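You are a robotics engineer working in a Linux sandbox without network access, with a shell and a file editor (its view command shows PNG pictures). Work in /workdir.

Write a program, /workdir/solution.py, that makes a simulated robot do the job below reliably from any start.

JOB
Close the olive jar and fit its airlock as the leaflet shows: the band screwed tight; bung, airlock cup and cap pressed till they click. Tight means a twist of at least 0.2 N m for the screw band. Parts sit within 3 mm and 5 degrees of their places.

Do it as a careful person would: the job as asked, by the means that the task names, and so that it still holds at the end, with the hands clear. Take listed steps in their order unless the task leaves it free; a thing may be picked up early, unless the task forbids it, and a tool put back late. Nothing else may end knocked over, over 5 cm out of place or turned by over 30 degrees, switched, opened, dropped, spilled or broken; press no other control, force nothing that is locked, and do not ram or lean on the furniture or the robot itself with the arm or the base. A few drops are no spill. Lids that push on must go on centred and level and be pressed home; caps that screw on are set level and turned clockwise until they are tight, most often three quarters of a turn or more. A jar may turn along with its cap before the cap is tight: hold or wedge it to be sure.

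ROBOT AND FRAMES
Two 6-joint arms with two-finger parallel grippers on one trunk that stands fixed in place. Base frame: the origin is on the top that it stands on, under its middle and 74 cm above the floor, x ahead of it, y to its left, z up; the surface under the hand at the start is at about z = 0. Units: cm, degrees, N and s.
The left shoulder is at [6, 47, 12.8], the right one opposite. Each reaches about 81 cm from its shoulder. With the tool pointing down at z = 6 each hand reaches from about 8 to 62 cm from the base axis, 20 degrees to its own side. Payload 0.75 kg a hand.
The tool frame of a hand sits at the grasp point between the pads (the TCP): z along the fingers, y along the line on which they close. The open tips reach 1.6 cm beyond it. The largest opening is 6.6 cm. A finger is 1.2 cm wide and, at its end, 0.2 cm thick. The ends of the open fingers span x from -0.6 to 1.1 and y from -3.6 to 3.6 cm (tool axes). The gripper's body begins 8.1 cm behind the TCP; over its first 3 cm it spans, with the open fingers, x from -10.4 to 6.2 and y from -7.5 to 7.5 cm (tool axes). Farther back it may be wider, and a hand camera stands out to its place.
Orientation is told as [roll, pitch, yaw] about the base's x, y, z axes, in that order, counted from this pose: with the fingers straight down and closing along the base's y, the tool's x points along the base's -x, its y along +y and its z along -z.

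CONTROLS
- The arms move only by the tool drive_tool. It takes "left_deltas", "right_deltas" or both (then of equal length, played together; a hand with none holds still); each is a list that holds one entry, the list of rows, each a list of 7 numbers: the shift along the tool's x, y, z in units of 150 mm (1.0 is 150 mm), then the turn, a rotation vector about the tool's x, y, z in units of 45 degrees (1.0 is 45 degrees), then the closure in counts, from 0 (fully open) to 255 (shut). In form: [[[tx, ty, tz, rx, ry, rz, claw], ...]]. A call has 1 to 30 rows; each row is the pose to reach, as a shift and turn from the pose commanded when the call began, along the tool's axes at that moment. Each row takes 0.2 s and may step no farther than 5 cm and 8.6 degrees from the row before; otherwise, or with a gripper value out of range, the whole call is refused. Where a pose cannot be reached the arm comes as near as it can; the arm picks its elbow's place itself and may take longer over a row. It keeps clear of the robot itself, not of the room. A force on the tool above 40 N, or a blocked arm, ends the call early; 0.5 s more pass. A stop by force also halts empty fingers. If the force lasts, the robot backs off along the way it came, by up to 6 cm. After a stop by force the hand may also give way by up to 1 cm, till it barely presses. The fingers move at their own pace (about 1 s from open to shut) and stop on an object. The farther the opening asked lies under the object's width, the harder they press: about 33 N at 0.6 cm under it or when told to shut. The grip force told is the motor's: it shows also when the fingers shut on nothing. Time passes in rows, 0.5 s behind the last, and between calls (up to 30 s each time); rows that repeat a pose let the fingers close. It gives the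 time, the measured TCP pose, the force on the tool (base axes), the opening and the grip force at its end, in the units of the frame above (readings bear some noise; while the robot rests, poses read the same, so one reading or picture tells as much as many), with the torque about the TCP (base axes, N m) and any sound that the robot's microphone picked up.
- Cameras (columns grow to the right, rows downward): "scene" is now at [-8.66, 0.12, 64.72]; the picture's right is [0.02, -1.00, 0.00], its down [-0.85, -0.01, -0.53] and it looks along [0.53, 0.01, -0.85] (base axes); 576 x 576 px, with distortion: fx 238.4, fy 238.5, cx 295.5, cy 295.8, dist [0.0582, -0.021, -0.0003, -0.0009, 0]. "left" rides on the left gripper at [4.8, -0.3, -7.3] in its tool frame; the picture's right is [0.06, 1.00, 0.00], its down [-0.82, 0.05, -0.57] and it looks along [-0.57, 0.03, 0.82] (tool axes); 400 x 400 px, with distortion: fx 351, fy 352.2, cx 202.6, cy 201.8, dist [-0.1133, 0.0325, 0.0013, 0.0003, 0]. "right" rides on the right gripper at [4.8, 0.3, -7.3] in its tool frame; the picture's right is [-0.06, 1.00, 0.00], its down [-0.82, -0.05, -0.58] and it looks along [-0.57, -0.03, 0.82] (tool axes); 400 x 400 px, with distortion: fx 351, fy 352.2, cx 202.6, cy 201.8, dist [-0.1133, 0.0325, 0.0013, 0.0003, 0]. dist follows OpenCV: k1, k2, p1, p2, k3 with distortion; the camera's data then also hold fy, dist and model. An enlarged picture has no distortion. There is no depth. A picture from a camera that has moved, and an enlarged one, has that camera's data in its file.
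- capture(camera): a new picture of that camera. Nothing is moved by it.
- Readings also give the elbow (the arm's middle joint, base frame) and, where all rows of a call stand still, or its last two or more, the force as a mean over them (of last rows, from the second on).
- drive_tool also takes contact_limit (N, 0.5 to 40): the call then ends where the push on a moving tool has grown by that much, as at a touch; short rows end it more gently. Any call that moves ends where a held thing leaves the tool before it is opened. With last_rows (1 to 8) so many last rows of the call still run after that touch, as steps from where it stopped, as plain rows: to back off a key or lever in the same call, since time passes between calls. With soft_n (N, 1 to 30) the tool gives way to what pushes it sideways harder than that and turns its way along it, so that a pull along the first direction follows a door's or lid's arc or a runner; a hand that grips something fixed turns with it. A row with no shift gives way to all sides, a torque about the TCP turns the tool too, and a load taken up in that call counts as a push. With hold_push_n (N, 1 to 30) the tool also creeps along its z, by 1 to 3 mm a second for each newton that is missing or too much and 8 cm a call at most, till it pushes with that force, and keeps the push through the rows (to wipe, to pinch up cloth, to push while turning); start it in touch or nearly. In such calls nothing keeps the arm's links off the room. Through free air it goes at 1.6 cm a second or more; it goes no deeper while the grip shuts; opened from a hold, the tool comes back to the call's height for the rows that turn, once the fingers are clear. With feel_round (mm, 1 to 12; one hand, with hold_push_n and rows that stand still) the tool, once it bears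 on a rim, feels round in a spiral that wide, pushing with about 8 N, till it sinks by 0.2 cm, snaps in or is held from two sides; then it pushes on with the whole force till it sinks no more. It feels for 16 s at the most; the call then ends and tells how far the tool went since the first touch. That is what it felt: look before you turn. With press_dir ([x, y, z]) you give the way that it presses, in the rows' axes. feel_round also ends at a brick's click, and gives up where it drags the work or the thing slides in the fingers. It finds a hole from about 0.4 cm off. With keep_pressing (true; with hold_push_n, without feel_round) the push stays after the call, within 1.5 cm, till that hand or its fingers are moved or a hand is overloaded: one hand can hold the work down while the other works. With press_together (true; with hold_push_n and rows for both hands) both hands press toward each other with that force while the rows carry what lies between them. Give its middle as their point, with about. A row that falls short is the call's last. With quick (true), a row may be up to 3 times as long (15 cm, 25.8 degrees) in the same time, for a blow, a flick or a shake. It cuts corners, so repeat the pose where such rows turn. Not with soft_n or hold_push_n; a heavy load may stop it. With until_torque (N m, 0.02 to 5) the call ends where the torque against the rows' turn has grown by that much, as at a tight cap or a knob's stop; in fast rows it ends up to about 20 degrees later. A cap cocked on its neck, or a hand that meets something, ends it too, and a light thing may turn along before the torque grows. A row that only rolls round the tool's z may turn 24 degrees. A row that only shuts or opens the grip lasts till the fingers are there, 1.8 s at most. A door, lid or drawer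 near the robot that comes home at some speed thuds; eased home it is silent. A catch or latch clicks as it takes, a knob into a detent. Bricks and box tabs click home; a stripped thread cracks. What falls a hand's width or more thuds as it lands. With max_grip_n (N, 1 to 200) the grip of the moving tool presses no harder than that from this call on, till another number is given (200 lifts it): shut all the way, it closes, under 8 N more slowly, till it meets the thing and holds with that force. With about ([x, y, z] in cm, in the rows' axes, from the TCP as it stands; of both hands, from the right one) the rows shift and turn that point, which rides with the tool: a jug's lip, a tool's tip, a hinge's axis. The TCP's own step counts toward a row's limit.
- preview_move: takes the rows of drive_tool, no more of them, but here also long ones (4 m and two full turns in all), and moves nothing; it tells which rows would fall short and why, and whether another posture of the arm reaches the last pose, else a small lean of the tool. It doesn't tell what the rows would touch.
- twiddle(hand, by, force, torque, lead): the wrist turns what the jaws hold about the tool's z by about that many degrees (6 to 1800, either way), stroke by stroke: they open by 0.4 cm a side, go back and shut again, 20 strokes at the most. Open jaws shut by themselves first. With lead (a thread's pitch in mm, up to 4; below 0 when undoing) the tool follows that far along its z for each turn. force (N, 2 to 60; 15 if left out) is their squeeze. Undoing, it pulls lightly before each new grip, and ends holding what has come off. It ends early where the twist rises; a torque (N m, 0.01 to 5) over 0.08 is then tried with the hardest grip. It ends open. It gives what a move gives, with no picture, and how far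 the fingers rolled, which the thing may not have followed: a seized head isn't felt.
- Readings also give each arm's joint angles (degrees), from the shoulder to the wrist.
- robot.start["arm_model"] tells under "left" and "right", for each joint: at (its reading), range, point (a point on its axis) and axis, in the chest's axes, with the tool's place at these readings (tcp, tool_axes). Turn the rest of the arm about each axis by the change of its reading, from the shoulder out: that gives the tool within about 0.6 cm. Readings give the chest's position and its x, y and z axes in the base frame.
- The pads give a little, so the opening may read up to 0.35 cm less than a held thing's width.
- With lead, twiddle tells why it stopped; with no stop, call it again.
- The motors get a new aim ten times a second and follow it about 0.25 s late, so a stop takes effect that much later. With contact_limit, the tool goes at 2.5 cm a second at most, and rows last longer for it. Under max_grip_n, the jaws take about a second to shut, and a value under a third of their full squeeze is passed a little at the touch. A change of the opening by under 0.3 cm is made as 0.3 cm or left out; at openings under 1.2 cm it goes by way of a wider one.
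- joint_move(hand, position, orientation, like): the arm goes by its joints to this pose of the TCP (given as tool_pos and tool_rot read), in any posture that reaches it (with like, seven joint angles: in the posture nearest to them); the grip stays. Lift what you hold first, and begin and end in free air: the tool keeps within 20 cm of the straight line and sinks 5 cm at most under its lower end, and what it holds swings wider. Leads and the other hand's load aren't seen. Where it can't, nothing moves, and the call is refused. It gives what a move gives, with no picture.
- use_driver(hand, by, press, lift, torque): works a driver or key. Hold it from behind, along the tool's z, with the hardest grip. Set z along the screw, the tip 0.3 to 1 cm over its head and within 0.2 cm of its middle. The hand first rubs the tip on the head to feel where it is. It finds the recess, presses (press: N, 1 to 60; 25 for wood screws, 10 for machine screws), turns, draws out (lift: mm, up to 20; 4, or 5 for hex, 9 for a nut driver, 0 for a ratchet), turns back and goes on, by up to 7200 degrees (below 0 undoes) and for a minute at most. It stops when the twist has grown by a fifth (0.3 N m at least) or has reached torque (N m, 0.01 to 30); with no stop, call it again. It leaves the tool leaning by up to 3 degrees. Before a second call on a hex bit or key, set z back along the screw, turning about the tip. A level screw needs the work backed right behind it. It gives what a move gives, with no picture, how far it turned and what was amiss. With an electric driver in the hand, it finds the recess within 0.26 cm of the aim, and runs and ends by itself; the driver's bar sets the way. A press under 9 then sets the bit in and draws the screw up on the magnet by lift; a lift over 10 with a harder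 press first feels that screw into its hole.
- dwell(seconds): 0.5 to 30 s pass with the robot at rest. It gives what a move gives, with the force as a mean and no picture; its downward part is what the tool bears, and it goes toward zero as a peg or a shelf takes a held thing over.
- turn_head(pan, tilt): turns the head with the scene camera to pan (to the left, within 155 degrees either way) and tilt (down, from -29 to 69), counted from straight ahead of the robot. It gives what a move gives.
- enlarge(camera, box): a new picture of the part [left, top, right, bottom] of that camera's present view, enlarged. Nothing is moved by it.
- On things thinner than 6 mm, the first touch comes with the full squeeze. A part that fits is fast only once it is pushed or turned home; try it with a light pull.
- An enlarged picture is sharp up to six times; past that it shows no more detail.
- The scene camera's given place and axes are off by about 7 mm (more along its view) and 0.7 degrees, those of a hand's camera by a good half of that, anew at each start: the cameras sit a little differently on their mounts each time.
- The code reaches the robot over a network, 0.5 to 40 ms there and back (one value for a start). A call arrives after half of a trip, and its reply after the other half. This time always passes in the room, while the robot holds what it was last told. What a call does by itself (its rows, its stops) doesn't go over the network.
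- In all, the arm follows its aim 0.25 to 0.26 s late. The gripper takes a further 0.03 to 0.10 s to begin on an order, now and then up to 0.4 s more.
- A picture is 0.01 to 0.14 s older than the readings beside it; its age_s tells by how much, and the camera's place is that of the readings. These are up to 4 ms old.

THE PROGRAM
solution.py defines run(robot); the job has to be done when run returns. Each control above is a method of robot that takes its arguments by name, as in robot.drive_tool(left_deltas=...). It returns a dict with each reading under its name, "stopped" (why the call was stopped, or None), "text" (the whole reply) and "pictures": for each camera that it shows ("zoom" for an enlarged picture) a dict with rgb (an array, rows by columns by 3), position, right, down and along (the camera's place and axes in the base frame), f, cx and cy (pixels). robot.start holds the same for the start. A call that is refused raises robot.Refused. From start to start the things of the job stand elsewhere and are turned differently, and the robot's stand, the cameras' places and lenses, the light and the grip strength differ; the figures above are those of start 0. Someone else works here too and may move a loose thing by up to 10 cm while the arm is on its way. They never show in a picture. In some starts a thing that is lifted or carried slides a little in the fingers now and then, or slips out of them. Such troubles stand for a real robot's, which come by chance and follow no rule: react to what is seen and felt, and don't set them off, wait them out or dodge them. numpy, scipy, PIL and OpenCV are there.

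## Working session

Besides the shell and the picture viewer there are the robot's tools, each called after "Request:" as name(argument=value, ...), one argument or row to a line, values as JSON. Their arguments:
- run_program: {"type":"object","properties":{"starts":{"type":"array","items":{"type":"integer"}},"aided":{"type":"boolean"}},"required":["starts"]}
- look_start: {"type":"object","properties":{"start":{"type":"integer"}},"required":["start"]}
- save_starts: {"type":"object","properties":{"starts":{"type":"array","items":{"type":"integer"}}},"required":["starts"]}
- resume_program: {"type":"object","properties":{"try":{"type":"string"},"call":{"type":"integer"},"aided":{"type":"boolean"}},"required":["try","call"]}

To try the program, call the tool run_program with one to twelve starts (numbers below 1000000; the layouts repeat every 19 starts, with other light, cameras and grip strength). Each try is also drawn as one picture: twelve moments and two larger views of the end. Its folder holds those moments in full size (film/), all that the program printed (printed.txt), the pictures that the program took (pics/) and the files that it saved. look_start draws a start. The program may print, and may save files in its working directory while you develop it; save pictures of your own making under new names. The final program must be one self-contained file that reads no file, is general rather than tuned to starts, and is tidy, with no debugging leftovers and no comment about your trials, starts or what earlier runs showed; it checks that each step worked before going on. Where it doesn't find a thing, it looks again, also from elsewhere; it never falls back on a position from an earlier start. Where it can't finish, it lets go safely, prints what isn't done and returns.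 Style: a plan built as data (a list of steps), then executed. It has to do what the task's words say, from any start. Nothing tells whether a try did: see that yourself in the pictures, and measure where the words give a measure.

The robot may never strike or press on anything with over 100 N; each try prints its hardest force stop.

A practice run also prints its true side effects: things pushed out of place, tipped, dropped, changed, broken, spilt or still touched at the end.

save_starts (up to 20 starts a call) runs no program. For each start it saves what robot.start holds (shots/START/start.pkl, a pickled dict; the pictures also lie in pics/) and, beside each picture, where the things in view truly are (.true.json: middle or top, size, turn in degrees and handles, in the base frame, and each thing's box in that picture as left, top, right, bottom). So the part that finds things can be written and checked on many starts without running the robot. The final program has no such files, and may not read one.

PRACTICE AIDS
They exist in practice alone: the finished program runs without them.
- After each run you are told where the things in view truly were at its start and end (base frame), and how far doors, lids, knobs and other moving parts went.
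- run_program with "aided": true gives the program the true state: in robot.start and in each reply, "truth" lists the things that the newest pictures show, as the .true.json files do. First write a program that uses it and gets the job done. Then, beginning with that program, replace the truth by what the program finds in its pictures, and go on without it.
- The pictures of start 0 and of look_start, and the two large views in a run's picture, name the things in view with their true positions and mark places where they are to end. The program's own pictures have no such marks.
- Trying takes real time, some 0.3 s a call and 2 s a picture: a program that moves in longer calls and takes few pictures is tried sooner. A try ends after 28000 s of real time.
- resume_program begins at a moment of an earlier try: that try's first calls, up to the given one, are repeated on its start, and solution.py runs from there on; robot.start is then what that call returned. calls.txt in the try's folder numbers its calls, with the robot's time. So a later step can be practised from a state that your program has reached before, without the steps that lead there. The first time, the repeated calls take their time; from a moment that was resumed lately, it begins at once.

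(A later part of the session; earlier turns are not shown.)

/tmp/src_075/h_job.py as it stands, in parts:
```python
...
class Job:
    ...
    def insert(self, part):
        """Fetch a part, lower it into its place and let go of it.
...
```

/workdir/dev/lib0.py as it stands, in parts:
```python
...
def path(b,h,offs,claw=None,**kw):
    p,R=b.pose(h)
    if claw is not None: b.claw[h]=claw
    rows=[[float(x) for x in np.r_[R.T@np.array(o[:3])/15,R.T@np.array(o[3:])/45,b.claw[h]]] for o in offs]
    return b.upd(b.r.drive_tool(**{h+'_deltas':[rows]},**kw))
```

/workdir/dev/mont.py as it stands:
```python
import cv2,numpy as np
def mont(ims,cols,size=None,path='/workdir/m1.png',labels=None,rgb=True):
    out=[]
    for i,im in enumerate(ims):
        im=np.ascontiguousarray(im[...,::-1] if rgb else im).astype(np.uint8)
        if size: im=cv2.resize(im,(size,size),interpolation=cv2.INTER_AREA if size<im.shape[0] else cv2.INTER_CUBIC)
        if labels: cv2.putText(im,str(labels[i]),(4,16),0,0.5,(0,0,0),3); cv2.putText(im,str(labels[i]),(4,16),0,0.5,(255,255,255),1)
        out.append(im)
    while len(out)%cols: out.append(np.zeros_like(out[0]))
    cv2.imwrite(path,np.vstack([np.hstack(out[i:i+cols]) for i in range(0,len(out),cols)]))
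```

```bash
cd /workdir && ls runs/075_start312/ runs/075_start312/film; ls runs/075_start312/pics | grep png | tr '\n' ' ' | cut -c1-3000; python3 - <<'E'
import sys; sys.path.insert(0,'dev')
from mont import mont
import cv2,glob
fs=sorted(glob.glob('runs/075_start312/pics/*.png'))
fs=[f for f in fs if 194<=int(f.split('/')[-1][:3])<=240]
print(fs)
mont([cv2.imread(f) for f in fs][:16],4,380,labels=[f.split('/')[-1] for f in fs],rgb=False)
E
```

```text
runs/075_start312/:
calls.txt
film
film.png
pics
printed.txt
solution.py

runs/075_start312/film:
00_0s.png
01_46s.png
02_110s.png
03_165s.png
04_238s.png
05_337s.png
06_459s.png
07_629s.png
08_866s.png
09_1009s.png
10_1185s.png
11_1307s.png
000_left.png 000_right.png 000_scene.png 003_scene.png 004_zoom.png 005_zoom.png 006_zoom.png 007_left.png 009_right.png 013_zoom.png 015_zoom.png 022_scene.png 023_zoom.png 024_zoom.png 025_zoom.png 029_zoom.png 031_zoom.png 034_zoom.png 038_zoom.png 041_zoom.png 044_zoom.png 051_zoom.png 053_zoom.png 059_zoom.png 063_zoom.png 066_zoom.png 068_zoom.png 070_zoom.png 075_zoom.png 077_zoom.png 081_zoom.png 089_zoom.png 092_zoom.png 097_zoom.png 102_zoom.png 108_zoom.png 112_zoom.png 119_zoom.png 123_zoom.png 125_zoom.png 129_zoom.png 132_zoom.png 135_zoom.png 143_zoom.png 145_zoom.png 151_zoom.png 154_zoom.png 156_zoom.png 160_zoom.png 171_zoom.png 173_zoom.png 175_zoom.png 179_zoom.png 183_zoom.png 186_zoom.png 194_zoom.png 196_zoom.png 198_zoom.png 202_zoom.png 206_zoom.png 214_zoom.png 216_zoom.png 218_zoom.png 223_zoom.png 226_zoom.png 230_zoom.png 232_zoom.png 248_zoom.png 254_scene.png 255_zoom.png 256_zoom.png 257_zoom.png 259_zoom.png 261_zoom.png 262_zoom.png 265_zoom.png 267_zoom.png 269_zoom.png 271_zoom.png 275_zoom.png 285_scene.png 286_zoom.png 287_zoom.png 288_zoom.png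 290_zoom.png 292_zoom.png 297_zoom.png 299_zoom.png 302_zoom.png 306_zoom.png 308_zoom.png 312_zoom.png 316_zoom.png 320_zoom.png 322_zoom.png 324_zoom.png 328_zoom.png 332_zoom.png 334_zoom.png 340_zoom.png 343_zoom.png 356_zoom.png 368_zoom.png 381_zoom.png 397_zoom.png 400_zoom.png 415_zoom.png 426_zoom.png 436_zoom.png 438_zoom.png 440_zoom.png 444_zoom.png 446_zoom.png 449_zoom.png 455_zoom.png 463_zoom.png 469_zoom.png 471_zoom.png 476_zoom.png 484_zoom.png 492_zoom.png 503_zoom.png 505_zoom.png 511_zoom.png 514_zoom.png 516_zoom.png 520_zoom.png 527_zoom.png 529_zoom.png 531_zoom.png 535_zoom.png 541_scene.png 542_zoom.png 543_zoom.png 544_zoom.png 546_zoom.png 548_zoom.png 550_zoom.png 554_zoom.png 556_zoom.png 559_zoom.png 563_zoom.png 568_zoom.png 571_zoom.png 576_zoom.png 579_zoom.png 580_zoom.png 586_zoom.png 592_zoom.png 594_zoom.png 596_zoom.png 600_zoom.png 602_zoom.png 605_zoom.png 612_zoom.png 614_zoom.png 619_zoom.png 621_zoom.png 623_zoom.png 625_zoom.png 629_zoom.png 631_zoom.png 634_zoom.png 637_zoom.png 639_zoom.png 644_zoom.png 653_scene.png 654_zoom.png 655_zoom.png 656_zoom.png 658_zoom.png 660_zoom.png 662_zoom.png 664_zoom.png 666_zoom.png 670_zoom.png 672_zoom.png 675_zoom.png 682_zoom.png 688_zoom.png 690_zoom.png 695_zoom.png 700_zoom.png 702_zoom.png 707_zoom.png 713_zoom.png 
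['runs/075_start312/pics/194_zoom.png', 'runs/075_start312/pics/196_zoom.png', 'runs/075_start312/pics/198_zoom.png', 'runs/075_start312/pics/202_zoom.png', 'runs/075_start312/pics/206_zoom.png', 'runs/075_start312/pics/214_zoom.png', 'runs/075_start312/pics/216_zoom.png', 'runs/075_start312/pics/218_zoom.png', 'runs/075_start312/pics/223_zoom.png', 'runs/075_start312/pics/226_zoom.png', 'runs/075_start312/pics/230_zoom.png', 'runs/075_start312/pics/232_zoom.png']
```

View /workdir/m1.png

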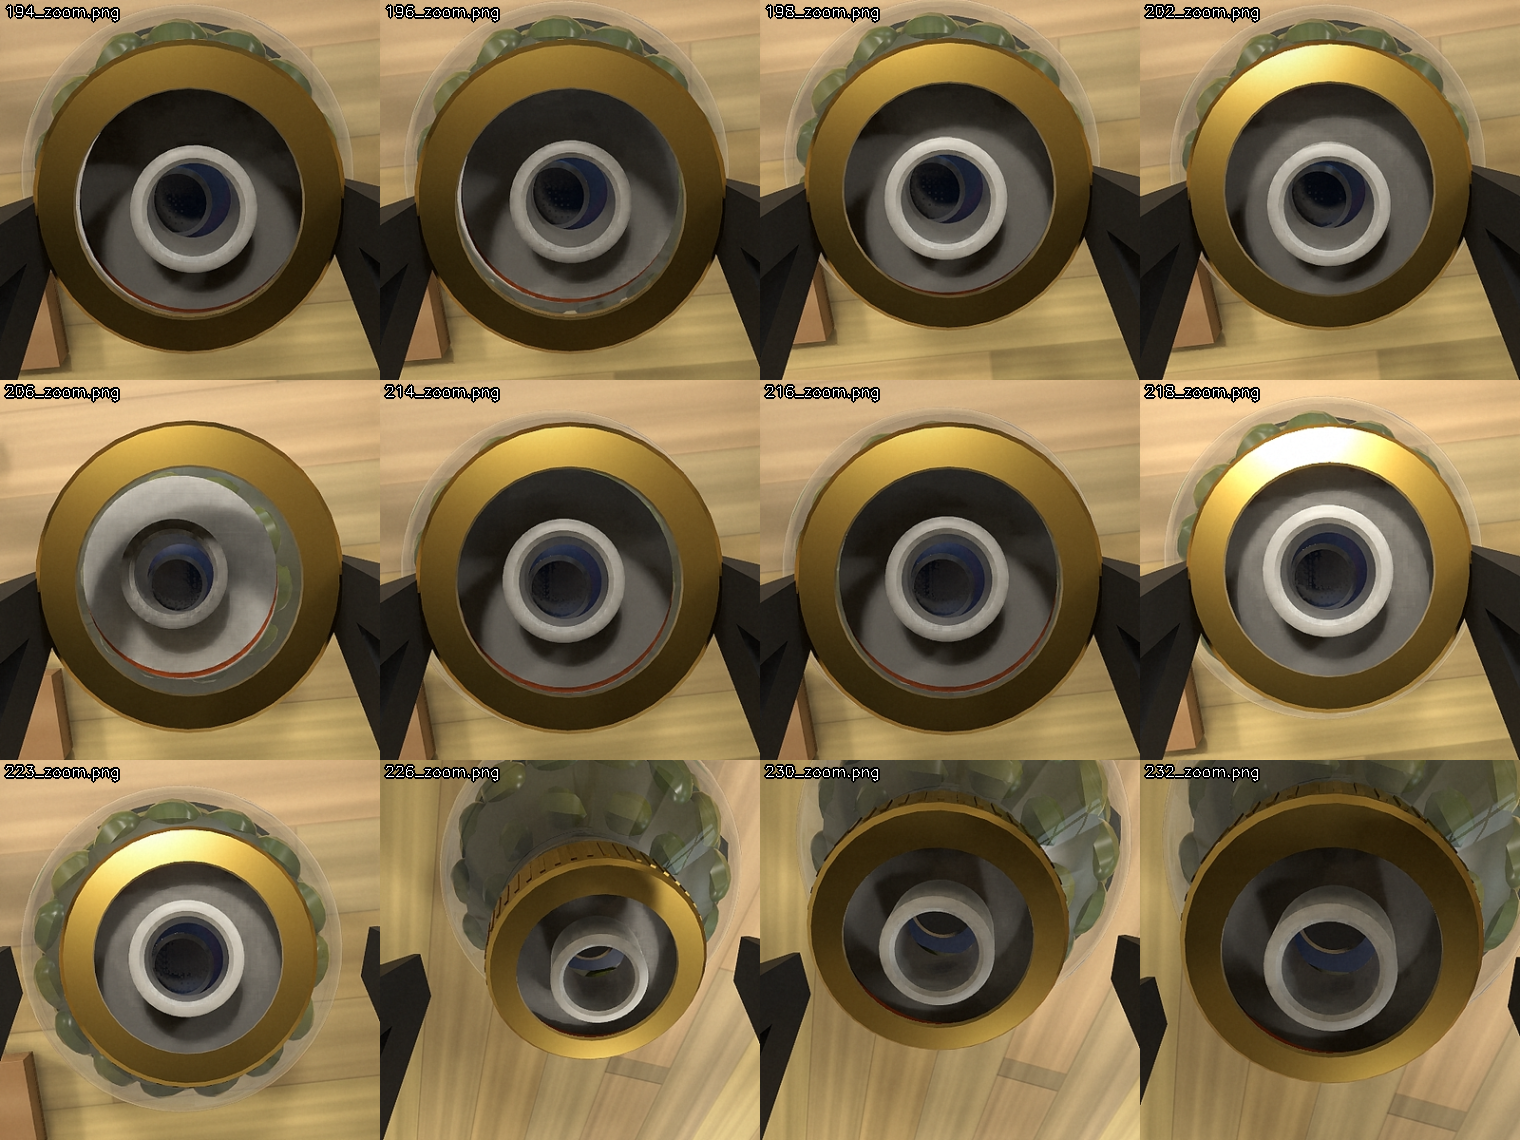

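```bash
cd /workdir && python3 - <<'E'
import sys; sys.path.insert(0,'dev')
from mont import mont
import cv2,glob
fs=sorted(glob.glob('runs/075_start312/pics/*.png'))
fs=[f for f in fs if 230<=int(f.split('/')[-1][:3])<=300]
fs=[f for f in fs if int(f.split('/')[-1][:3]) not in (255,256,257,286,287,288)]
print(fs)
mont([cv2.imread(f) for f in fs][:16],4,380,labels=[f.split('/')[-1] for f in fs],rgb=False)
E
cat runs/075_start312/pics/232_zoom.json; cat runs/075_start312/pics/248_zoom.json
```

```text
['runs/075_start312/pics/230_zoom.png', 'runs/075_start312/pics/232_zoom.png', 'runs/075_start312/pics/248_zoom.png', 'runs/075_start312/pics/254_scene.png', 'runs/075_start312/pics/259_zoom.png', 'runs/075_start312/pics/261_zoom.png', 'runs/075_start312/pics/262_zoom.png', 'runs/075_start312/pics/265_zoom.png', 'runs/075_start312/pics/267_zoom.png', 'runs/075_start312/pics/269_zoom.png', 'runs/075_start312/pics/271_zoom.png', 'runs/075_start312/pics/275_zoom.png', 'runs/075_start312/pics/285_scene.png', 'runs/075_start312/pics/290_zoom.png', 'runs/075_start312/pics/292_zoom.png', 'runs/075_start312/pics/297_zoom.png', 'runs/075_start312/pics/299_zoom.png']
{"position": [26.95, -11.85, 27.82], "right": [-0.934, -0.2932, -0.2046], "down": [-0.3573, 0.7814, 0.5117], "along": [0.0098, 0.551, -0.8344], "f": 544.4, "cx": 195.2, "cy": 330.5, "age_s": 0.017}{"position": [27.09, -11.94, 27.88], "right": [-0.9331, -0.2975, -0.2023], "down": [-0.3597, 0.7827, 0.508], "along": [0.0073, 0.5468, -0.8373], "f": 483.3, "cx": 195.7, "cy": 295.1, "age_s": 0.026}
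```

View /workdir/m1.png

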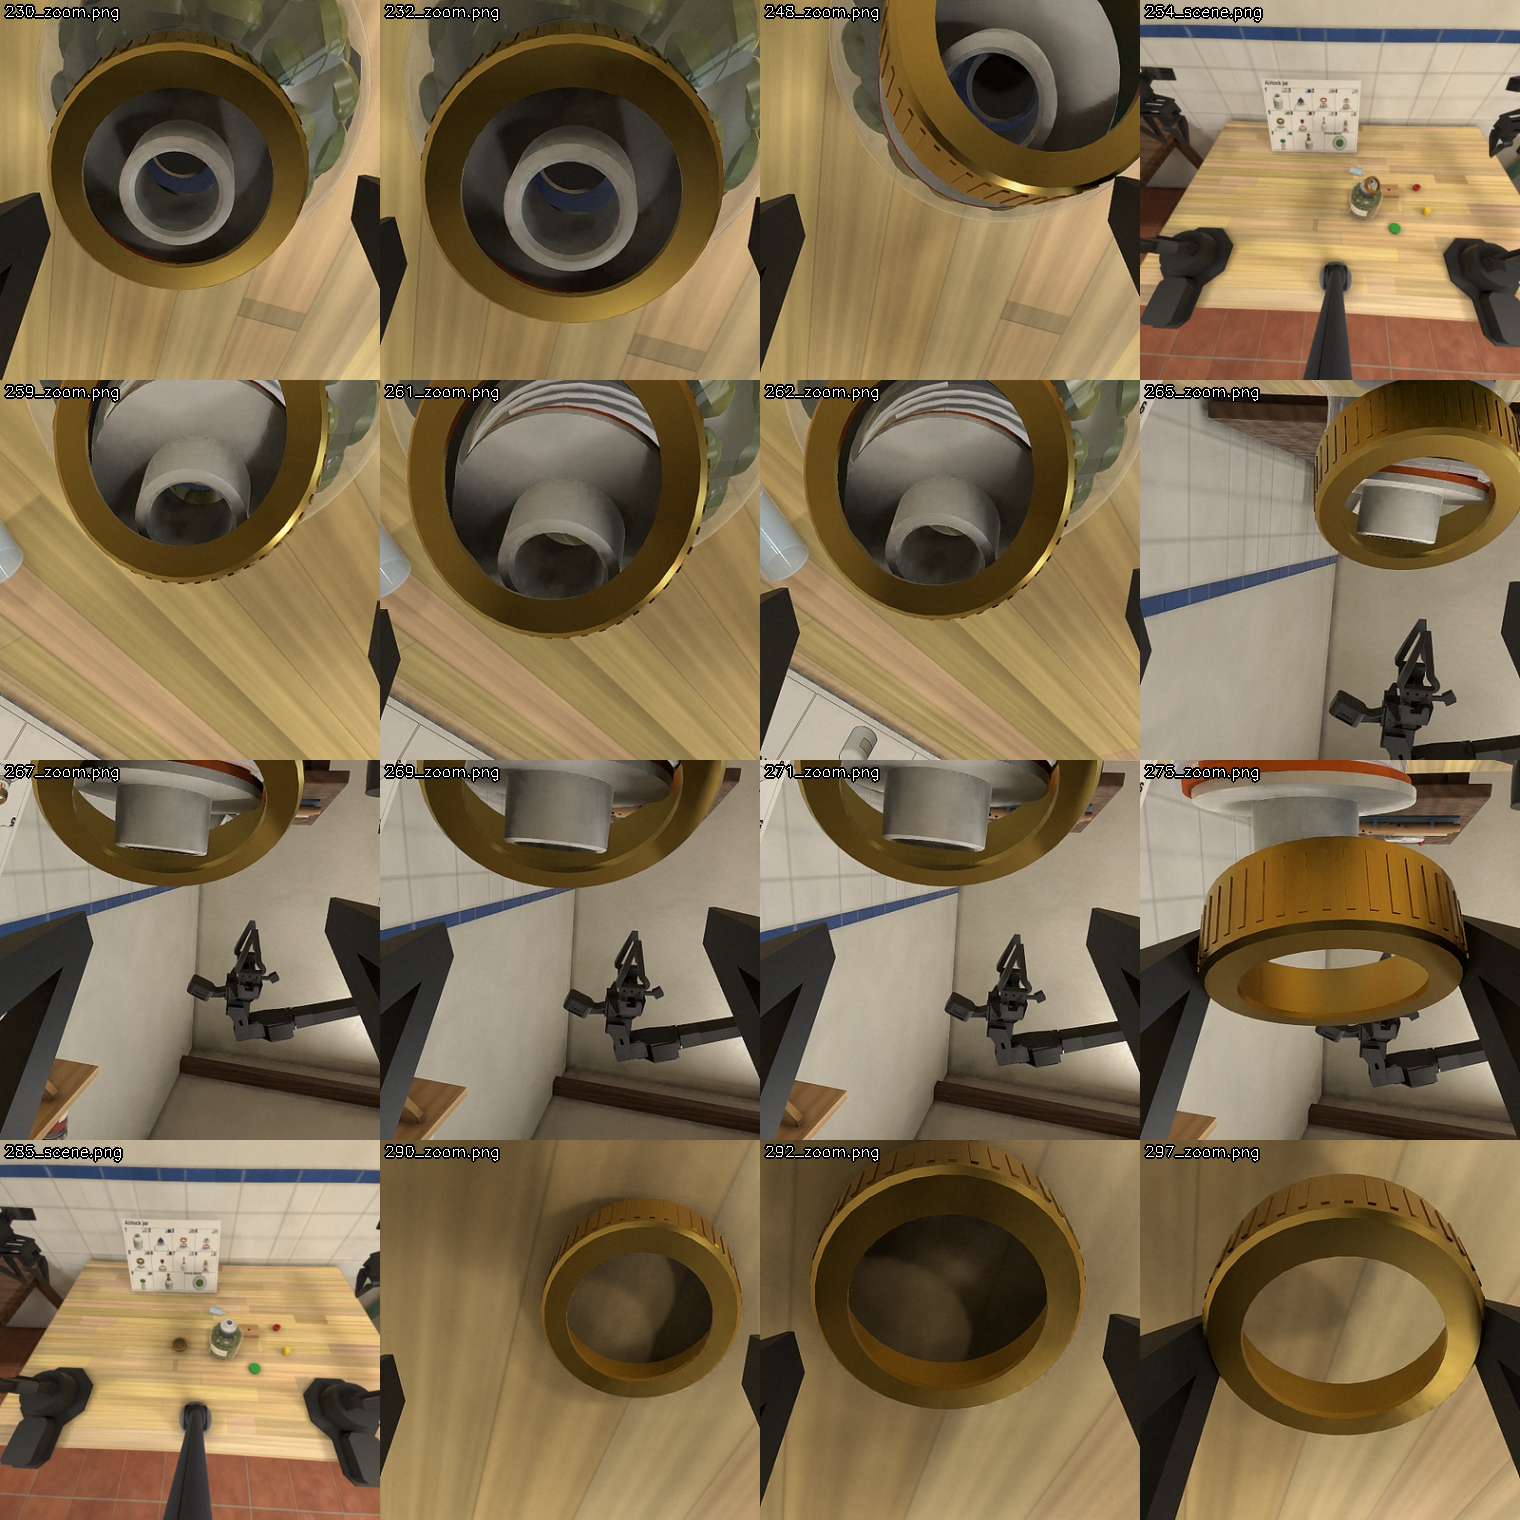

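```bash
cd /workdir && cat dev/mk.sh dev/fin.sh dev/ed.py; ls dev; cat dev/full.py
```

```text
#!/bin/bash
cd /workdir; cat src/[a-y]_*.py dev/dbg.py "${@/#/dev/}" > solution.py; python3 -m py_compile solution.py
#!/bin/bash
# last true state of each part, clicks and screw strokes
for d in /workdir/runs/$1_*; do echo "== $(basename $d) snaps $(grep -c 'snap' $d/log.txt) strokes $(grep -c STROKE $d/log.txt) thuds $(grep -c thud $d/log.txt) crack $(grep -c crack $d/log.txt)"
grep TRUE $d/log.txt | sed 's/.*TRUE //' | tr ';' '\n' | sed 's/^ *//' | awk '{l[$1]=$0} END{for(k in l) if(k!="JAR") printf "%s | ", l[k]; print ""}' | tr -s ' '; done
def sub(p,*pairs):
    p='/workdir/'+p; s=open(p).read()
    for a,b in zip(pairs[::2],pairs[1::2]):
        assert a in s,(p,a); s=s.replace(a,b)
    open(p,'w').write(s)
c1.py
c2.py
dbg.py
dbgroute.py
e1.py
e10.py
e2.py
e3.py
e4.py
e5.py
e6.py
e7.py
e8.py
e9.py
ed.py
env.py
fe2.py
fe3.py
fe4.py
feas.py
fin.sh
firsts.py
flip.py
full.py
hc.py
l1.py
l2.py
l3.py
l4.py
l5.py
l6.py
l7.py
lf.py
lib0.py
mk.sh
mont.py
ov.py
p1.py
p2.py
p3.py
p304.py
p4.py
p5.py
p6.py
p7.py
prof.py
r9.py
sh.py
sim.py
sq.py
t1.py
t10.py
t11.py
t12.py
t13.py
t14.py
t15.py
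t16.py
t17.py
t18.py
t19.py
t2.py
t20.py
t21.py
t22.py
t23.py
t24.py
t25.py
t26.py
t27.py
t28.py
t29.py
t3.py
t30.py
t31.py
t32.py
t33.py
t34.py
t35.py
t36.py
t37.py
t38.py
t4.py
t5.py
t6.py
t7.py
t8.py
t9.py
t_far.py
t_moved.py
t_push.py
t_re.py
t_sc.py
t_sc2.py
wd.py
x_bung.py
x_flip.py
x_float.py
x_jm.py
x_looks.py
x_push.py
x_sealgrip.py
x_stand.py
x_survey.py
x_three.py
x_tumble.py
x_up.py
_run=run
def run(robot):
    try: _run(robot)
    except Exception: pr(traceback.format_exc()); print(traceback.format_exc()[-300:])
    finally: dump()
```

```bash
cd /workdir && cat src/c_vision.py
```

```text
# ---------------------------------------------------------------- vision

CLIPPED = 5.55                  # the log of the brightest that a camera shows


def unclipped(logs, white, wooden=1.0):
    """Red over green, blue over green and red; what the camera has clipped of wood is made up from its blue."""
    red, green, blue = np.moveaxis(logs, -1, 0)
    green = green + wooden * ramp(green, CLIPPED - 0.05, CLIPPED) * np.maximum(blue - white[1] - green, 0.0)
    red = red + wooden * ramp(red, CLIPPED - 0.05, CLIPPED) * np.maximum(green + white[0] - red, 0.0)
    return np.stack([red - green, blue - green, red], -1)


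class View:
    """A picture with its camera; white is the table's log colour as this camera sees it."""

    def __init__(self, picture, white=(0.18, -0.38, 5.4)):
        self.rgb = np.asarray(picture["rgb"])
        self.eye = np.array(picture["position"], float)
        u, _, v = np.linalg.svd(np.column_stack([picture[k] for k in ("right", "down", "along")]))
        self.axes = u @ v
        self.focal = np.array([picture["f"], picture.get("fy", picture["f"])], float)
        self.centre = np.array([picture["cx"], picture["cy"]], float)
        self.lens = np.array(picture.get("dist", np.zeros(5)), float)
        self.size = np.array(self.rgb.shape[1::-1])
        self.white = np.array(white)
        self.fingers = []

    def project(self, points):
        local = (np.asarray(points, float) - self.eye) @ self.axes
        xy = local[..., :2] / np.maximum(local[..., 2:], 0.1)
        x, y = xy[..., 0], xy[..., 1]
        k1, k2, p1, p2, _ = self.lens
        r2 = np.minimum(x * x + y * y, 3.0)
        gain = 1 + k1 * r2 + k2 * r2 * r2
        bent = np.stack([x * gain + 2 * p1 * x * y + p2 * (r2 + 2 * x * x),
                         y * gain + 2 * p2 * x * y + p1 * (r2 + 2 * y * y)], -1)
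        return bent * self.focal + self.centre

    def rays(self, pixels):
        xy = (np.asarray(pixels, float).reshape(-1, 1, 2) - self.centre) / self.focal
        xy = cv2.undistortPoints(xy, np.eye(3), self.lens).reshape(-1, 2)
        return unit(np.column_stack([xy, np.ones(len(xy))]) @ self.axes.T)

    def on_level(self, pixels, height):
        rays = self.rays(pixels)
        return self.eye + rays * ((height - self.eye[2]) / np.minimum(rays[:, 2:], -1e-3))

    def scale(self, point):
        """Pixels to the cm at a point."""
        return self.focal[0] / max((point - self.eye) @ self.axes[:, 2], 0.1)

    def inside(self, pixels, margin=0.0):
        return np.all((pixels >= margin) & (pixels <= self.size - 1 - margin), axis=-1)

    def around(self, points):
        """The piece of the view that holds the points."""
        pixels = np.clip(self.project(points), 0, self.size - 1).astype(int)
        low, high = np.maximum(pixels.min(0) - 8, 0), pixels.max(0) + 8
        piece = copy(self)
        piece.rgb, piece.centre = self.rgb[low[1]:high[1], low[0]:high[0]], self.centre - low
        piece.size = np.array(piece.rgb.shape[1::-1])
        piece.fingers = [(*plane, outline - np.float32(low)) for *plane, outline in self.fingers]
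        return piece

    def logs(self, blur):
        return np.log(cv2.GaussianBlur(self.rgb.astype(np.float32), (0, 0), blur) + 6.0)

    def tones(self, logs):
        """Red over green, blue over green and the brightness of each pixel, against the table's."""
        bluest = min(self.white @ (-1, 1, 1) + 0.3, CLIPPED - 0.06)
        return unclipped(logs, self.white, 1.0 - ramp(logs[..., 2], bluest, bluest + 0.08)) - self.white

    def likeness(self, logs, tint):
        """How much each pixel looks like a tint (None: like the black fingers), from 0 to 1."""
        if tint is None:
            return 1.0 - ramp(logs.max(-1), 4.45, 5.0)
        chroma = self.tones(logs)[..., :2]
        if tint[0] > 0.0 > tint[1]:
            missing_red = np.maximum(chroma[..., 1] * tint[0] / tint[1] - chroma[..., 0], 0.0)
            chroma[..., 0] += ramp(logs[..., 0], CLIPPED - 0.05, CLIPPED) * missing_red
        strength, way = np.hypot(*tint[:2]), unit(tint[:2])
        along, across = chroma @ way / strength, chroma @ (way[1], -way[0])
        width = 0.06 + 0.2 * strength * np.maximum(along, 1.0)
        return (ramp(along, 0.25, 0.6) * (1 - ramp(along, 2.0, 2.6)) * np.exp(-(across / width) ** 4 / 2)
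                * ramp(logs.max(-1) - min(self.white[2], CLIPPED), tint[2] - 0.4, tint[2]))

    def behind_fingers(self, points):
        hidden = np.zeros(len(points), bool)
        for normal, offset, outline in self.fingers:
            pixels = self.project(points)
            covered = [cv2.pointPolygonTest(outline, (float(u), float(v)), True) > -4 for u, v in pixels]
            hidden |= np.array(covered, bool) & (points @ normal > offset)
        return hidden


@dataclass
class Edges:
    """Samples along a model's visible edges; side tells on which side of the picture's normal a tint lies."""
    points: np.ndarray
    tangents: np.ndarray
    tints: list
    side: np.ndarray

    def keep(self, mask):
        return Edges(self.points[mask], self.tangents[mask], self.tints, self.side[:, mask])

    def in_picture(self, view):
        pixels = view.project(self.points)
        along = unit(view.project(self.points + 0.01 * self.tangents) - pixels)
        return pixels, np.column_stack([along[:, 1], -along[:, 0]])


@dataclass
class Body:
    """Parts stacked on one axis, as (name, height of its foot), and where they stand.

    Support is the share of its outline that a picture has shown, detail that of the creases within it."""
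    parts: tuple
    pos: np.ndarray
    axis: np.ndarray = field(default_factory=UP.copy)
    support: float = 0.0
    detail: float = 0.0
    squash: np.ndarray = field(default_factory=np.eye(3).copy)

    def at(self, height):
        return self.pos + height * self.axis

    @property
    def span(self):
        heights = [z + foot for name, foot in self.parts for _, z in SHAPES[name].profile]
        return min(heights), max(heights)

    @property
    def middle(self):
        return self.at(np.mean(self.span))

    @property
    def radius(self):
        return max(SHAPES[name].radius for name, _ in self.parts)

    @property
    def slant(self):
        return angle(UP, self.axis)

    @property
    def name(self):
        return self.parts[-1][0]

    @property
    def upset(self):
        """Whether it lies otherwise than usual."""
        return abs(self.slant - SHAPES[self.parts[0][0]].rests[0]) > 20.0

    @property
    def rest(self):
        """The slant, near its own, at which it can rest on a level top; None if it must be leaning on something."""
        return next((rest for rest in SHAPES[self.name].rests if abs(rest - self.slant) < 9.0), None)

    @property
    def loose(self):
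        """Whether it is down on the table rather than on the jar."""
        return self.pos[2] < 8.0

    @property
    def credit(self):
        """How well it matched the picture; the outline alone may not tell which way up it is."""
        return self.support + 0.6 * self.detail

    def frame(self):
        return turn(swing(UP, self.axis)) if self.axis[2] > -0.999 else np.diag([1.0, -1.0, -1.0])

    def moved(self, shift=0.0, rotation=np.eye(3), about=None):
        about = self.middle if about is None else about
        return replace(self, pos=about + rotation @ (self.pos - about) + shift, axis=rotation @ self.axis,
                       squash=rotation @ self.squash @ rotation.T)

    def moved_to(self, spot):
        return self.moved(flat(spot - self.middle))

    def hull(self):
        ring = np.array([heading(a) for a in range(0, 360, 30)]) @ self.frame().T * self.radius
        return np.vstack([ring + self.at(z) for z in self.span])

    def faces(self):
        """Rows of r, z, dr, dz and the part's number, one for each cone or ring of the surface."""
        rows = []
        for number, (name, foot) in enumerate(self.parts):
            corners = np.array(SHAPES[name].profile, float) + (0, foot)
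            steps = np.roll(corners, -1, 0) - corners
            rows += [(*c, *s, number) for c, s in zip(corners, steps) if c[0] + abs(s[0]) > 0]
        return np.array(rows)

    def cast(self, eye, rays):
        """Distance to the first hit of each ray, and the number of the part hit (-1: none)."""
        inverse = np.linalg.inv(self.squash @ self.frame())
        o, d = inverse @ (eye - self.pos), rays @ inverse.T
        r, z, dr, dz, number = self.faces().T
        dx, dy, dh = d[:, :1], d[:, 1:2], d[:, 2:]
        level = np.abs(dz) < 1e-6
        slope = dr / np.where(level, 1.0, dz)
        r0, r1 = r + slope * (o[2] - z), slope * dh
        a, b, c = dx * dx + dy * dy - r1 * r1, o[0] * dx + o[1] * dy - r0 * r1, o[0] ** 2 + o[1] ** 2 - r0 * r0
        with np.errstate(all="ignore"):
            root = np.sqrt(b * b - a * c)
            t = np.where(level, (z - o[2]) / dh, np.array([(-b - root) / a, (-b + root) / a]))
            share = np.where(level, (np.hypot(o[0] + t * dx, o[1] + t * dy) - r) / dr, (o[2] + t * dh - z) / dz)
            t = np.where((share >= 0) & (share <= 1) & (t > 0), t, np.inf).min(0)
        nearest = t.min(1)
        return nearest, np.where(np.isfinite(nearest), number[t.argmin(1)], -1)

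    def edges(self, view, others=(), margin=3):
        """Creases and contours that the view shows."""
        frame, scale = self.squash @ self.frame(), view.scale(self.middle)
        eye = np.linalg.solve(frame, view.eye - self.pos)
        pitch = max(0.05 * self.radius, 1.5 / scale)
        points, tangents = [], []
        faces = self.faces()
        for r, z, dr, dz, _ in faces:
            if r > 0:
                a = np.linspace(0, 2 * np.pi, int(2 * np.pi * r / pitch) + 6, endpoint=False)
                points.append(np.column_stack([r * np.cos(a), r * np.sin(a), np.full(len(a), z)]))
                tangents.append(np.column_stack([-np.sin(a), np.cos(a), 0 * a]))
            cosine = (r + dr / dz * (eye[2] - z)) / max(np.hypot(*eye[:2]), 1e-6) if abs(dz) > 1e-6 else 2.0
            count = int(np.hypot(dr, dz) / pitch)
            if abs(cosine) < 1 and count:
                share = (np.arange(count)[:, None] + 0.5) / count
                for sign in (1, -1):
                    out = heading(bearing(eye) + sign * np.degrees(np.arccos(cosine)))
                    points.append((r + share * dr) * out + (z + share * dz) * UP)
                    tangents.append(np.tile(unit(dr * out + dz * UP), (count, 1)))
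        points, tangents = np.vstack(points) @ frame.T + self.pos, np.vstack(tangents) @ frame.T
        distance = np.linalg.norm(points - view.eye, axis=1)
        across = unit(np.cross(tangents, points - view.eye)) * 0.004
        seen = np.maximum(*(self.cast(view.eye, unit(points + s * across - view.eye))[0] for s in (1, -1)))
        keep = (seen > distance - 0.05) & view.inside(view.project(points), margin)
        points, tangents, across, distance = points[keep], tangents[keep], across[keep] * 15, distance[keep]
        keep = ~view.behind_fingers(points)
        for other in others:
            for s in (1, -1):
                keep &= other.cast(view.eye, unit(points + s * across - view.eye))[0] > distance
        edges = Edges(points[keep], tangents[keep], [SHAPES[name].tint for name, _ in self.parts],
                      np.zeros((len(self.parts), keep.sum())))
        if keep.any():
            pixels, normals = edges.in_picture(view)
            for s in (1, -1):
                hit = self.cast(view.eye, view.rays(pixels + s * normals * 0.05 * scale))[1]
                edges.side += s * (hit == np.arange(len(self.parts))[:, None])
        return edges


@dataclass
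class Fingers:
    """The outline of the two open finger ends, as a model to be fitted like a body."""
    pos: np.ndarray
    axes: np.ndarray
    opening: float
    support: float = 0.0
    detail: float = 0.0
    radius: float = 1.5

    @property
    def middle(self):
        return self.pos + FINGER_TIP * self.axes[:, 2]

    def moved(self, shift=0.0, rotation=np.eye(3)):
        return replace(self, pos=self.middle + rotation @ (self.pos - self.middle) + shift, axes=rotation @ self.axes)

    def corner(self, side, x, outer, back):
        """A point on a finger's long edge, so far back from the tip."""
        y = self.opening / 2 + outer * (0.2 + 0.27 * back)
        return self.pos + self.axes @ (x * (0.5 + 0.21 * back), side * y, FINGER_TIP - back)

    def edges(self, view, others=(), margin=3):
        points, tangents = [], []
        for side in (1, -1):
            outline = [self.corner(side, *c) for c in ((1, 1, 2), (1, 1, 0), (1, 0, 0), (-1, 0, 0), (-1, 0, 2.5))]
            for a, b in zip(outline, outline[1:]):
                count = int(np.linalg.norm(b - a) / 0.06)
                points.append(a + (b - a) * (np.arange(count)[:, None] + 0.5) / count)
                tangents.append(np.tile(side * unit(b - a), (count, 1)))
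        edges = Edges(np.vstack(points), np.vstack(tangents), [None], np.ones((1, sum(map(len, points)))))
        return edges.keep(view.inside(view.project(edges.points), margin))

    def shadows(self, view):
        """For each finger: the half space behind its inner face, and its outline in the view."""
        result = []
        for side in (1, -1):
            corners = [self.corner(side, x, outer, back) for x in (1, -1) for outer in (0, 1) for back in (0, 5)]
            normal = side * self.axes[:, 1]
            outline = cv2.convexHull(view.project(np.array(corners)).astype(np.float32))
            result.append((normal, self.pos @ normal + self.opening / 2 - 0.1, outline))
        return result


FINGER_TIP = 1.6


def search(view, model, reach, rise, others=()):
    """Slide the model by up to reach, and about rise in height, to where tints and edges agree best."""
    scale = view.scale(model.middle)
    edges = model.edges(view, margin=-reach * scale)
    if len(edges.points) < 10:
        return model
    shrink = min(1.0, 22.0 / (scale * min(model.radius, 2.0)))
    logs = cv2.resize(view.logs(0.5 / shrink), None, fx=shrink, fy=shrink, interpolation=cv2.INTER_LINEAR)
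    free = np.ones(logs.shape[:2], np.uint8)
    for other in others:
        rays = view.rays((np.argwhere(free < 2)[:, ::-1] + 0.5) / shrink - 0.5)
        free &= (other.cast(view.eye, rays)[1] < 0).reshape(free.shape)
    free = cv2.erode(free, np.ones((5, 5), np.uint8), borderValue=0)
    span = int(reach * scale * shrink) + 2
    pad = 2 * span + 2

    def window(image, pixel):
        u, v = np.clip(np.round(pixel).astype(int) + pad - span, 0, np.array(image.shape[::-1]) - 2 * span - 1)
        return image[v:v + 2 * span + 1, u:u + 2 * span + 1]

    gx, gy = (cv2.Sobel(logs, cv2.CV_32F, *order, scale=1.0) for order in ((1, 0), (0, 1)))
    slopes = [np.pad(free * (np.tanh(np.linalg.norm(gx * np.cos(a) + gy * np.sin(a), axis=2))
                             - 0.7 * np.tanh(np.linalg.norm(gy * np.cos(a) - gx * np.sin(a), axis=2))), pad)
              for a in np.arange(8) * np.pi / 8]
    tints = [np.pad(view.likeness(logs, tint), pad) for tint in edges.tints]
    free = np.pad(free, pad)
    ray = model.middle - view.eye
    down, right = np.mgrid[-span:span + 1, -span:span + 1] / (scale * shrink)
    depth = np.hypot(rise, 0.7 * reach)
    best, found = -np.inf, model
    count = int(depth / np.linalg.norm(ray) / 0.03) + 1
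    for farther in np.linspace(-depth, depth, 2 * count + 1):
        pixels, normals = replace(edges, points=edges.points + farther * unit(ray)).in_picture(view)
        pixels = (pixels + 0.5) * shrink - 0.5
        way = np.round(np.arctan2(normals[:, 1], normals[:, 0]) / np.pi * 8).astype(int) % 8
        score, seen = np.zeros((2, *down.shape))
        for i, pixel in enumerate(pixels):
            score += 0.6 * window(slopes[way[i]], pixel)
            seen += window(free, pixel)
            for tint, side in zip(tints, edges.side[:, i]):
                if side:
                    step = 1.5 * side * normals[i]
                    score += (window(tint, pixel + step) - window(tint, pixel - step)) * window(free, pixel)
        higher = right * view.axes[2, 0] + down * view.axes[2, 1] + farther * unit(ray)[2]
        score /= 0.75 * seen + 0.25 * len(pixels)
        score -= 0.04 * ((right ** 2 + down ** 2) / reach ** 2 + (farther / depth) ** 2 + (higher / rise) ** 2)
        v, u = np.unravel_index(score.argmax(), score.shape)
        if score[v, u] > best:
            best = score[v, u]
            pixel = view.project(model.middle) + np.array([u - span, v - span]) / shrink
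            found = model.moved(view.eye + view.rays(pixel)[0] * (np.linalg.norm(ray) + farther) - model.middle)
    return found


def nearest_edges(view, logs, edges, width):
    """For each sample: the offset along its normal to the best edge, and how far to trust it."""
    pixels, normals = edges.in_picture(view)
    steps = np.arange(-2 * width - 2.5, 2 * width + 2.6, 0.5)
    grid = pixels[:, None] + steps[:, None] * normals[:, None]
    strip = np.stack([map_coordinates(logs[..., c], (grid[..., 1], grid[..., 0]), order=1, mode="nearest")
                      for c in range(3)], -1)
    contrast = np.linalg.norm(strip[:, 4:] - strip[:, :-4], axis=2)
    slope = np.linalg.norm(np.exp(strip[:, 4:]) - np.exp(strip[:, :-4]), axis=2)
    strength = contrast / (contrast + 0.15)
    for tint, side in zip(edges.tints, edges.side):
        like = view.likeness(strip, tint)
        like = np.pad(like, ((0, 0), (4, 4)), mode="edge")
        strength += 0.7 * np.maximum(side[:, None] * (like[:, 12:] - like[:, :-12]), 0) * ramp(contrast, 0.03, 0.1)
    peak = np.zeros_like(slope, bool)
    peak[:, 1:-1] = (slope[:, 1:-1] >= slope[:, :-2]) & (slope[:, 1:-1] > slope[:, 2:])
    steps = steps[2:-2]
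    merit = peak * strength * np.exp(-0.5 * (steps / width) ** 2)
    rows, best = np.arange(len(pixels)), np.clip(merit.argmax(1), 1, len(steps) - 2)
    before, here, after = (slope[rows, best + k] for k in (-1, 0, 1))
    offset = steps[best] + np.clip(0.25 * (before - after) / np.minimum(before - 2 * here + after, -1e-9), -0.5, 0.5)
    return offset, np.minimum(strength[rows, best], 1.0) * peak[rows, best] * ramp(contrast[rows, best], 0.03, 0.08)


def refine(view, model, lean, others=(), within=1.0):
    """Fit the model to the picture's edges: its place within about so many cm, its axis within about lean degrees."""
    fine = np.clip(view.scale(model.middle) / 45.0, 0.7, 1.6)
    coarse = max(view.scale(model.middle) * min(model.radius, 2.0) / 14.0, 1.5 * fine)
    prior = np.diag(np.r_[np.ones(3) * within, [lean] * 3] ** -2.0)
    total, logs = np.zeros(6), view.logs(0.8 * fine)
    for width in np.r_[np.geomspace(coarse, 1.2 * fine, 7), [1.2 * fine] * 2]:
        edges = model.edges(view, others)
        if len(edges.points) < 10:
            return replace(model, support=0.0, detail=0.0)
        offset, trust = nearest_edges(view, logs, edges, width)
        pixels, normals = edges.in_picture(view)
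        pull = np.column_stack([((view.project(edges.points + 0.01 * e) - pixels) * normals).sum(1) / 0.01
                                for e in np.eye(3)])
        jacobian = np.column_stack([pull, np.radians(np.cross(edges.points - model.middle, pull))])
        step = np.zeros(6)
        for _ in range(5):
            weight = trust / (1 + ((offset - jacobian @ step) / (0.6 * width)) ** 2) / (2 * fine) ** 2
            step = np.linalg.solve(jacobian.T * weight @ jacobian + prior, jacobian.T * weight @ offset - prior @ total)
        total += step
        model = model.moved(step[:3], turn(step[3:]))
    outline, near = np.abs(edges.side).max(0) > 0, np.abs(offset) < 1.5 * fine
    whole = np.abs(model.edges(view, margin=-1000).side).max(0).sum()
    support = ramp(trust, 0.2, 0.6)[near & outline].sum() / max(outline.sum(), 0.25 * whole, 1)
    detail = ramp(trust, 0.15, 0.4)[near & ~outline].sum() / max((~outline).sum(), 10)
    return replace(model, support=float(support), detail=float(detail))


def fit(view, model, reach, rise, lean, others=()):
    guesses = (model, search(view, model, reach, rise, others))
    return max((refine(view, guess, lean, others, min(reach / 2, 1.0)) for guess in guesses), key=lambda m: m.support)


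def best_fit(view, guesses, reach, lean, others=()):
    """The first guess's fit if it is a good one, else the best of them all; a wide swing needs more support."""
    best = fit(view, guesses[0], reach, 0.7 * reach, 3.0, others)
    most = best.support + 0.08
    for guess in guesses:
        if most > 0.88:
            break
        body = fit(view, guess, 1.5, 1.0, lean, others)
        merit = body.support - 0.005 * max(angle(body.axis, guesses[0].axis) - 10.0, 0.0)
        if merit > most and fill(view, body, others) > 0.5:
            best, most = body, merit
    return best


def second_guess(view, seen):
    """The body as it was fitted, unless it fits clearly better upside down or leaning on something."""
    flipped = seen.moved(0.0, turn((180.0, 0.0, 0.0)))
    others = [fit(view, flipped, 1.5, 1.0, 4.0)]
    for way, azimuth in product((seen, flipped), range(0, 360, 90)) if seen.support < 0.75 else ():
        leaning = fit(view, way.moved(0.0, turn(18.0 * heading(azimuth))), 1.5, 1.0, 8.0)
        others += [leaning] * (leaning.support > 0.82)
    return max([seen] + others, key=lambda body: body.credit + 0.1 * (body is seen))


def off_thread(view, rim, lean, others):
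    """The jar's rim, given a fit that may have caught on the thread under it, which looks much the same."""
    ray, level = unit(rim.middle - view.eye), rim.moved(0.0, turn(swing(rim.axis, UP)))
    guesses = [level.moved(higher * unit(UP - ray[2] * ray) + farther * ray)
               for higher in (0.2, 0.45) for farther in (-0.4, 0.3)]
    return max([rim] + [refine(view, guess, lean, others, 0.5) for guess in guesses],
               key=lambda body: body.support + fill(view, body, others) + 0.05 * (body is rim))


def fill(view, body, others=()):
    """How much of the top part's visible face has its tint."""
    corners = np.clip(view.project(body.hull()), 0, view.size - 1)
    pixels = np.stack(np.meshgrid(*np.linspace(corners.min(0), corners.max(0), 40).T), -1).reshape(-1, 2)
    rays = view.rays(pixels)
    distance, number = body.cast(view.eye, rays)
    seen = number == len(body.parts) - 1
    for other in others:
        seen &= other.cast(view.eye, rays)[0] > distance
    seen[seen] = ~view.behind_fingers(view.eye + rays[seen] * distance[seen, None])
    u, v = np.round(pixels[seen]).astype(int).T
    return float(view.likeness(view.logs(1.5)[v, u], SHAPES[body.name].tint).sum() / max(seen.sum(), 10))


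def table_white(view):
    """Log colour of the wooden top, which fills most of the bright part of the view."""
    logs = view.logs(1.5)[::4, ::4].reshape(-1, 3)
    grid = np.stack(np.meshgrid(*(np.arange(0, n, 4) for n in view.size)), -1).reshape(-1, 2)
    spots = view.on_level(grid, 0.0)
    top = (spots[:, 0] > 0) & (spots[:, 0] < 55) & (np.abs(spots[:, 1]) < 50) & (logs[:, 0] > 4.6)
    colour = unclipped(logs, view.white, logs[:, 2] < CLIPPED - 0.05)
    top &= colour[:, 1] < -0.2
    return np.median(colour[top], axis=0) if top.sum() > 200 else view.white
```

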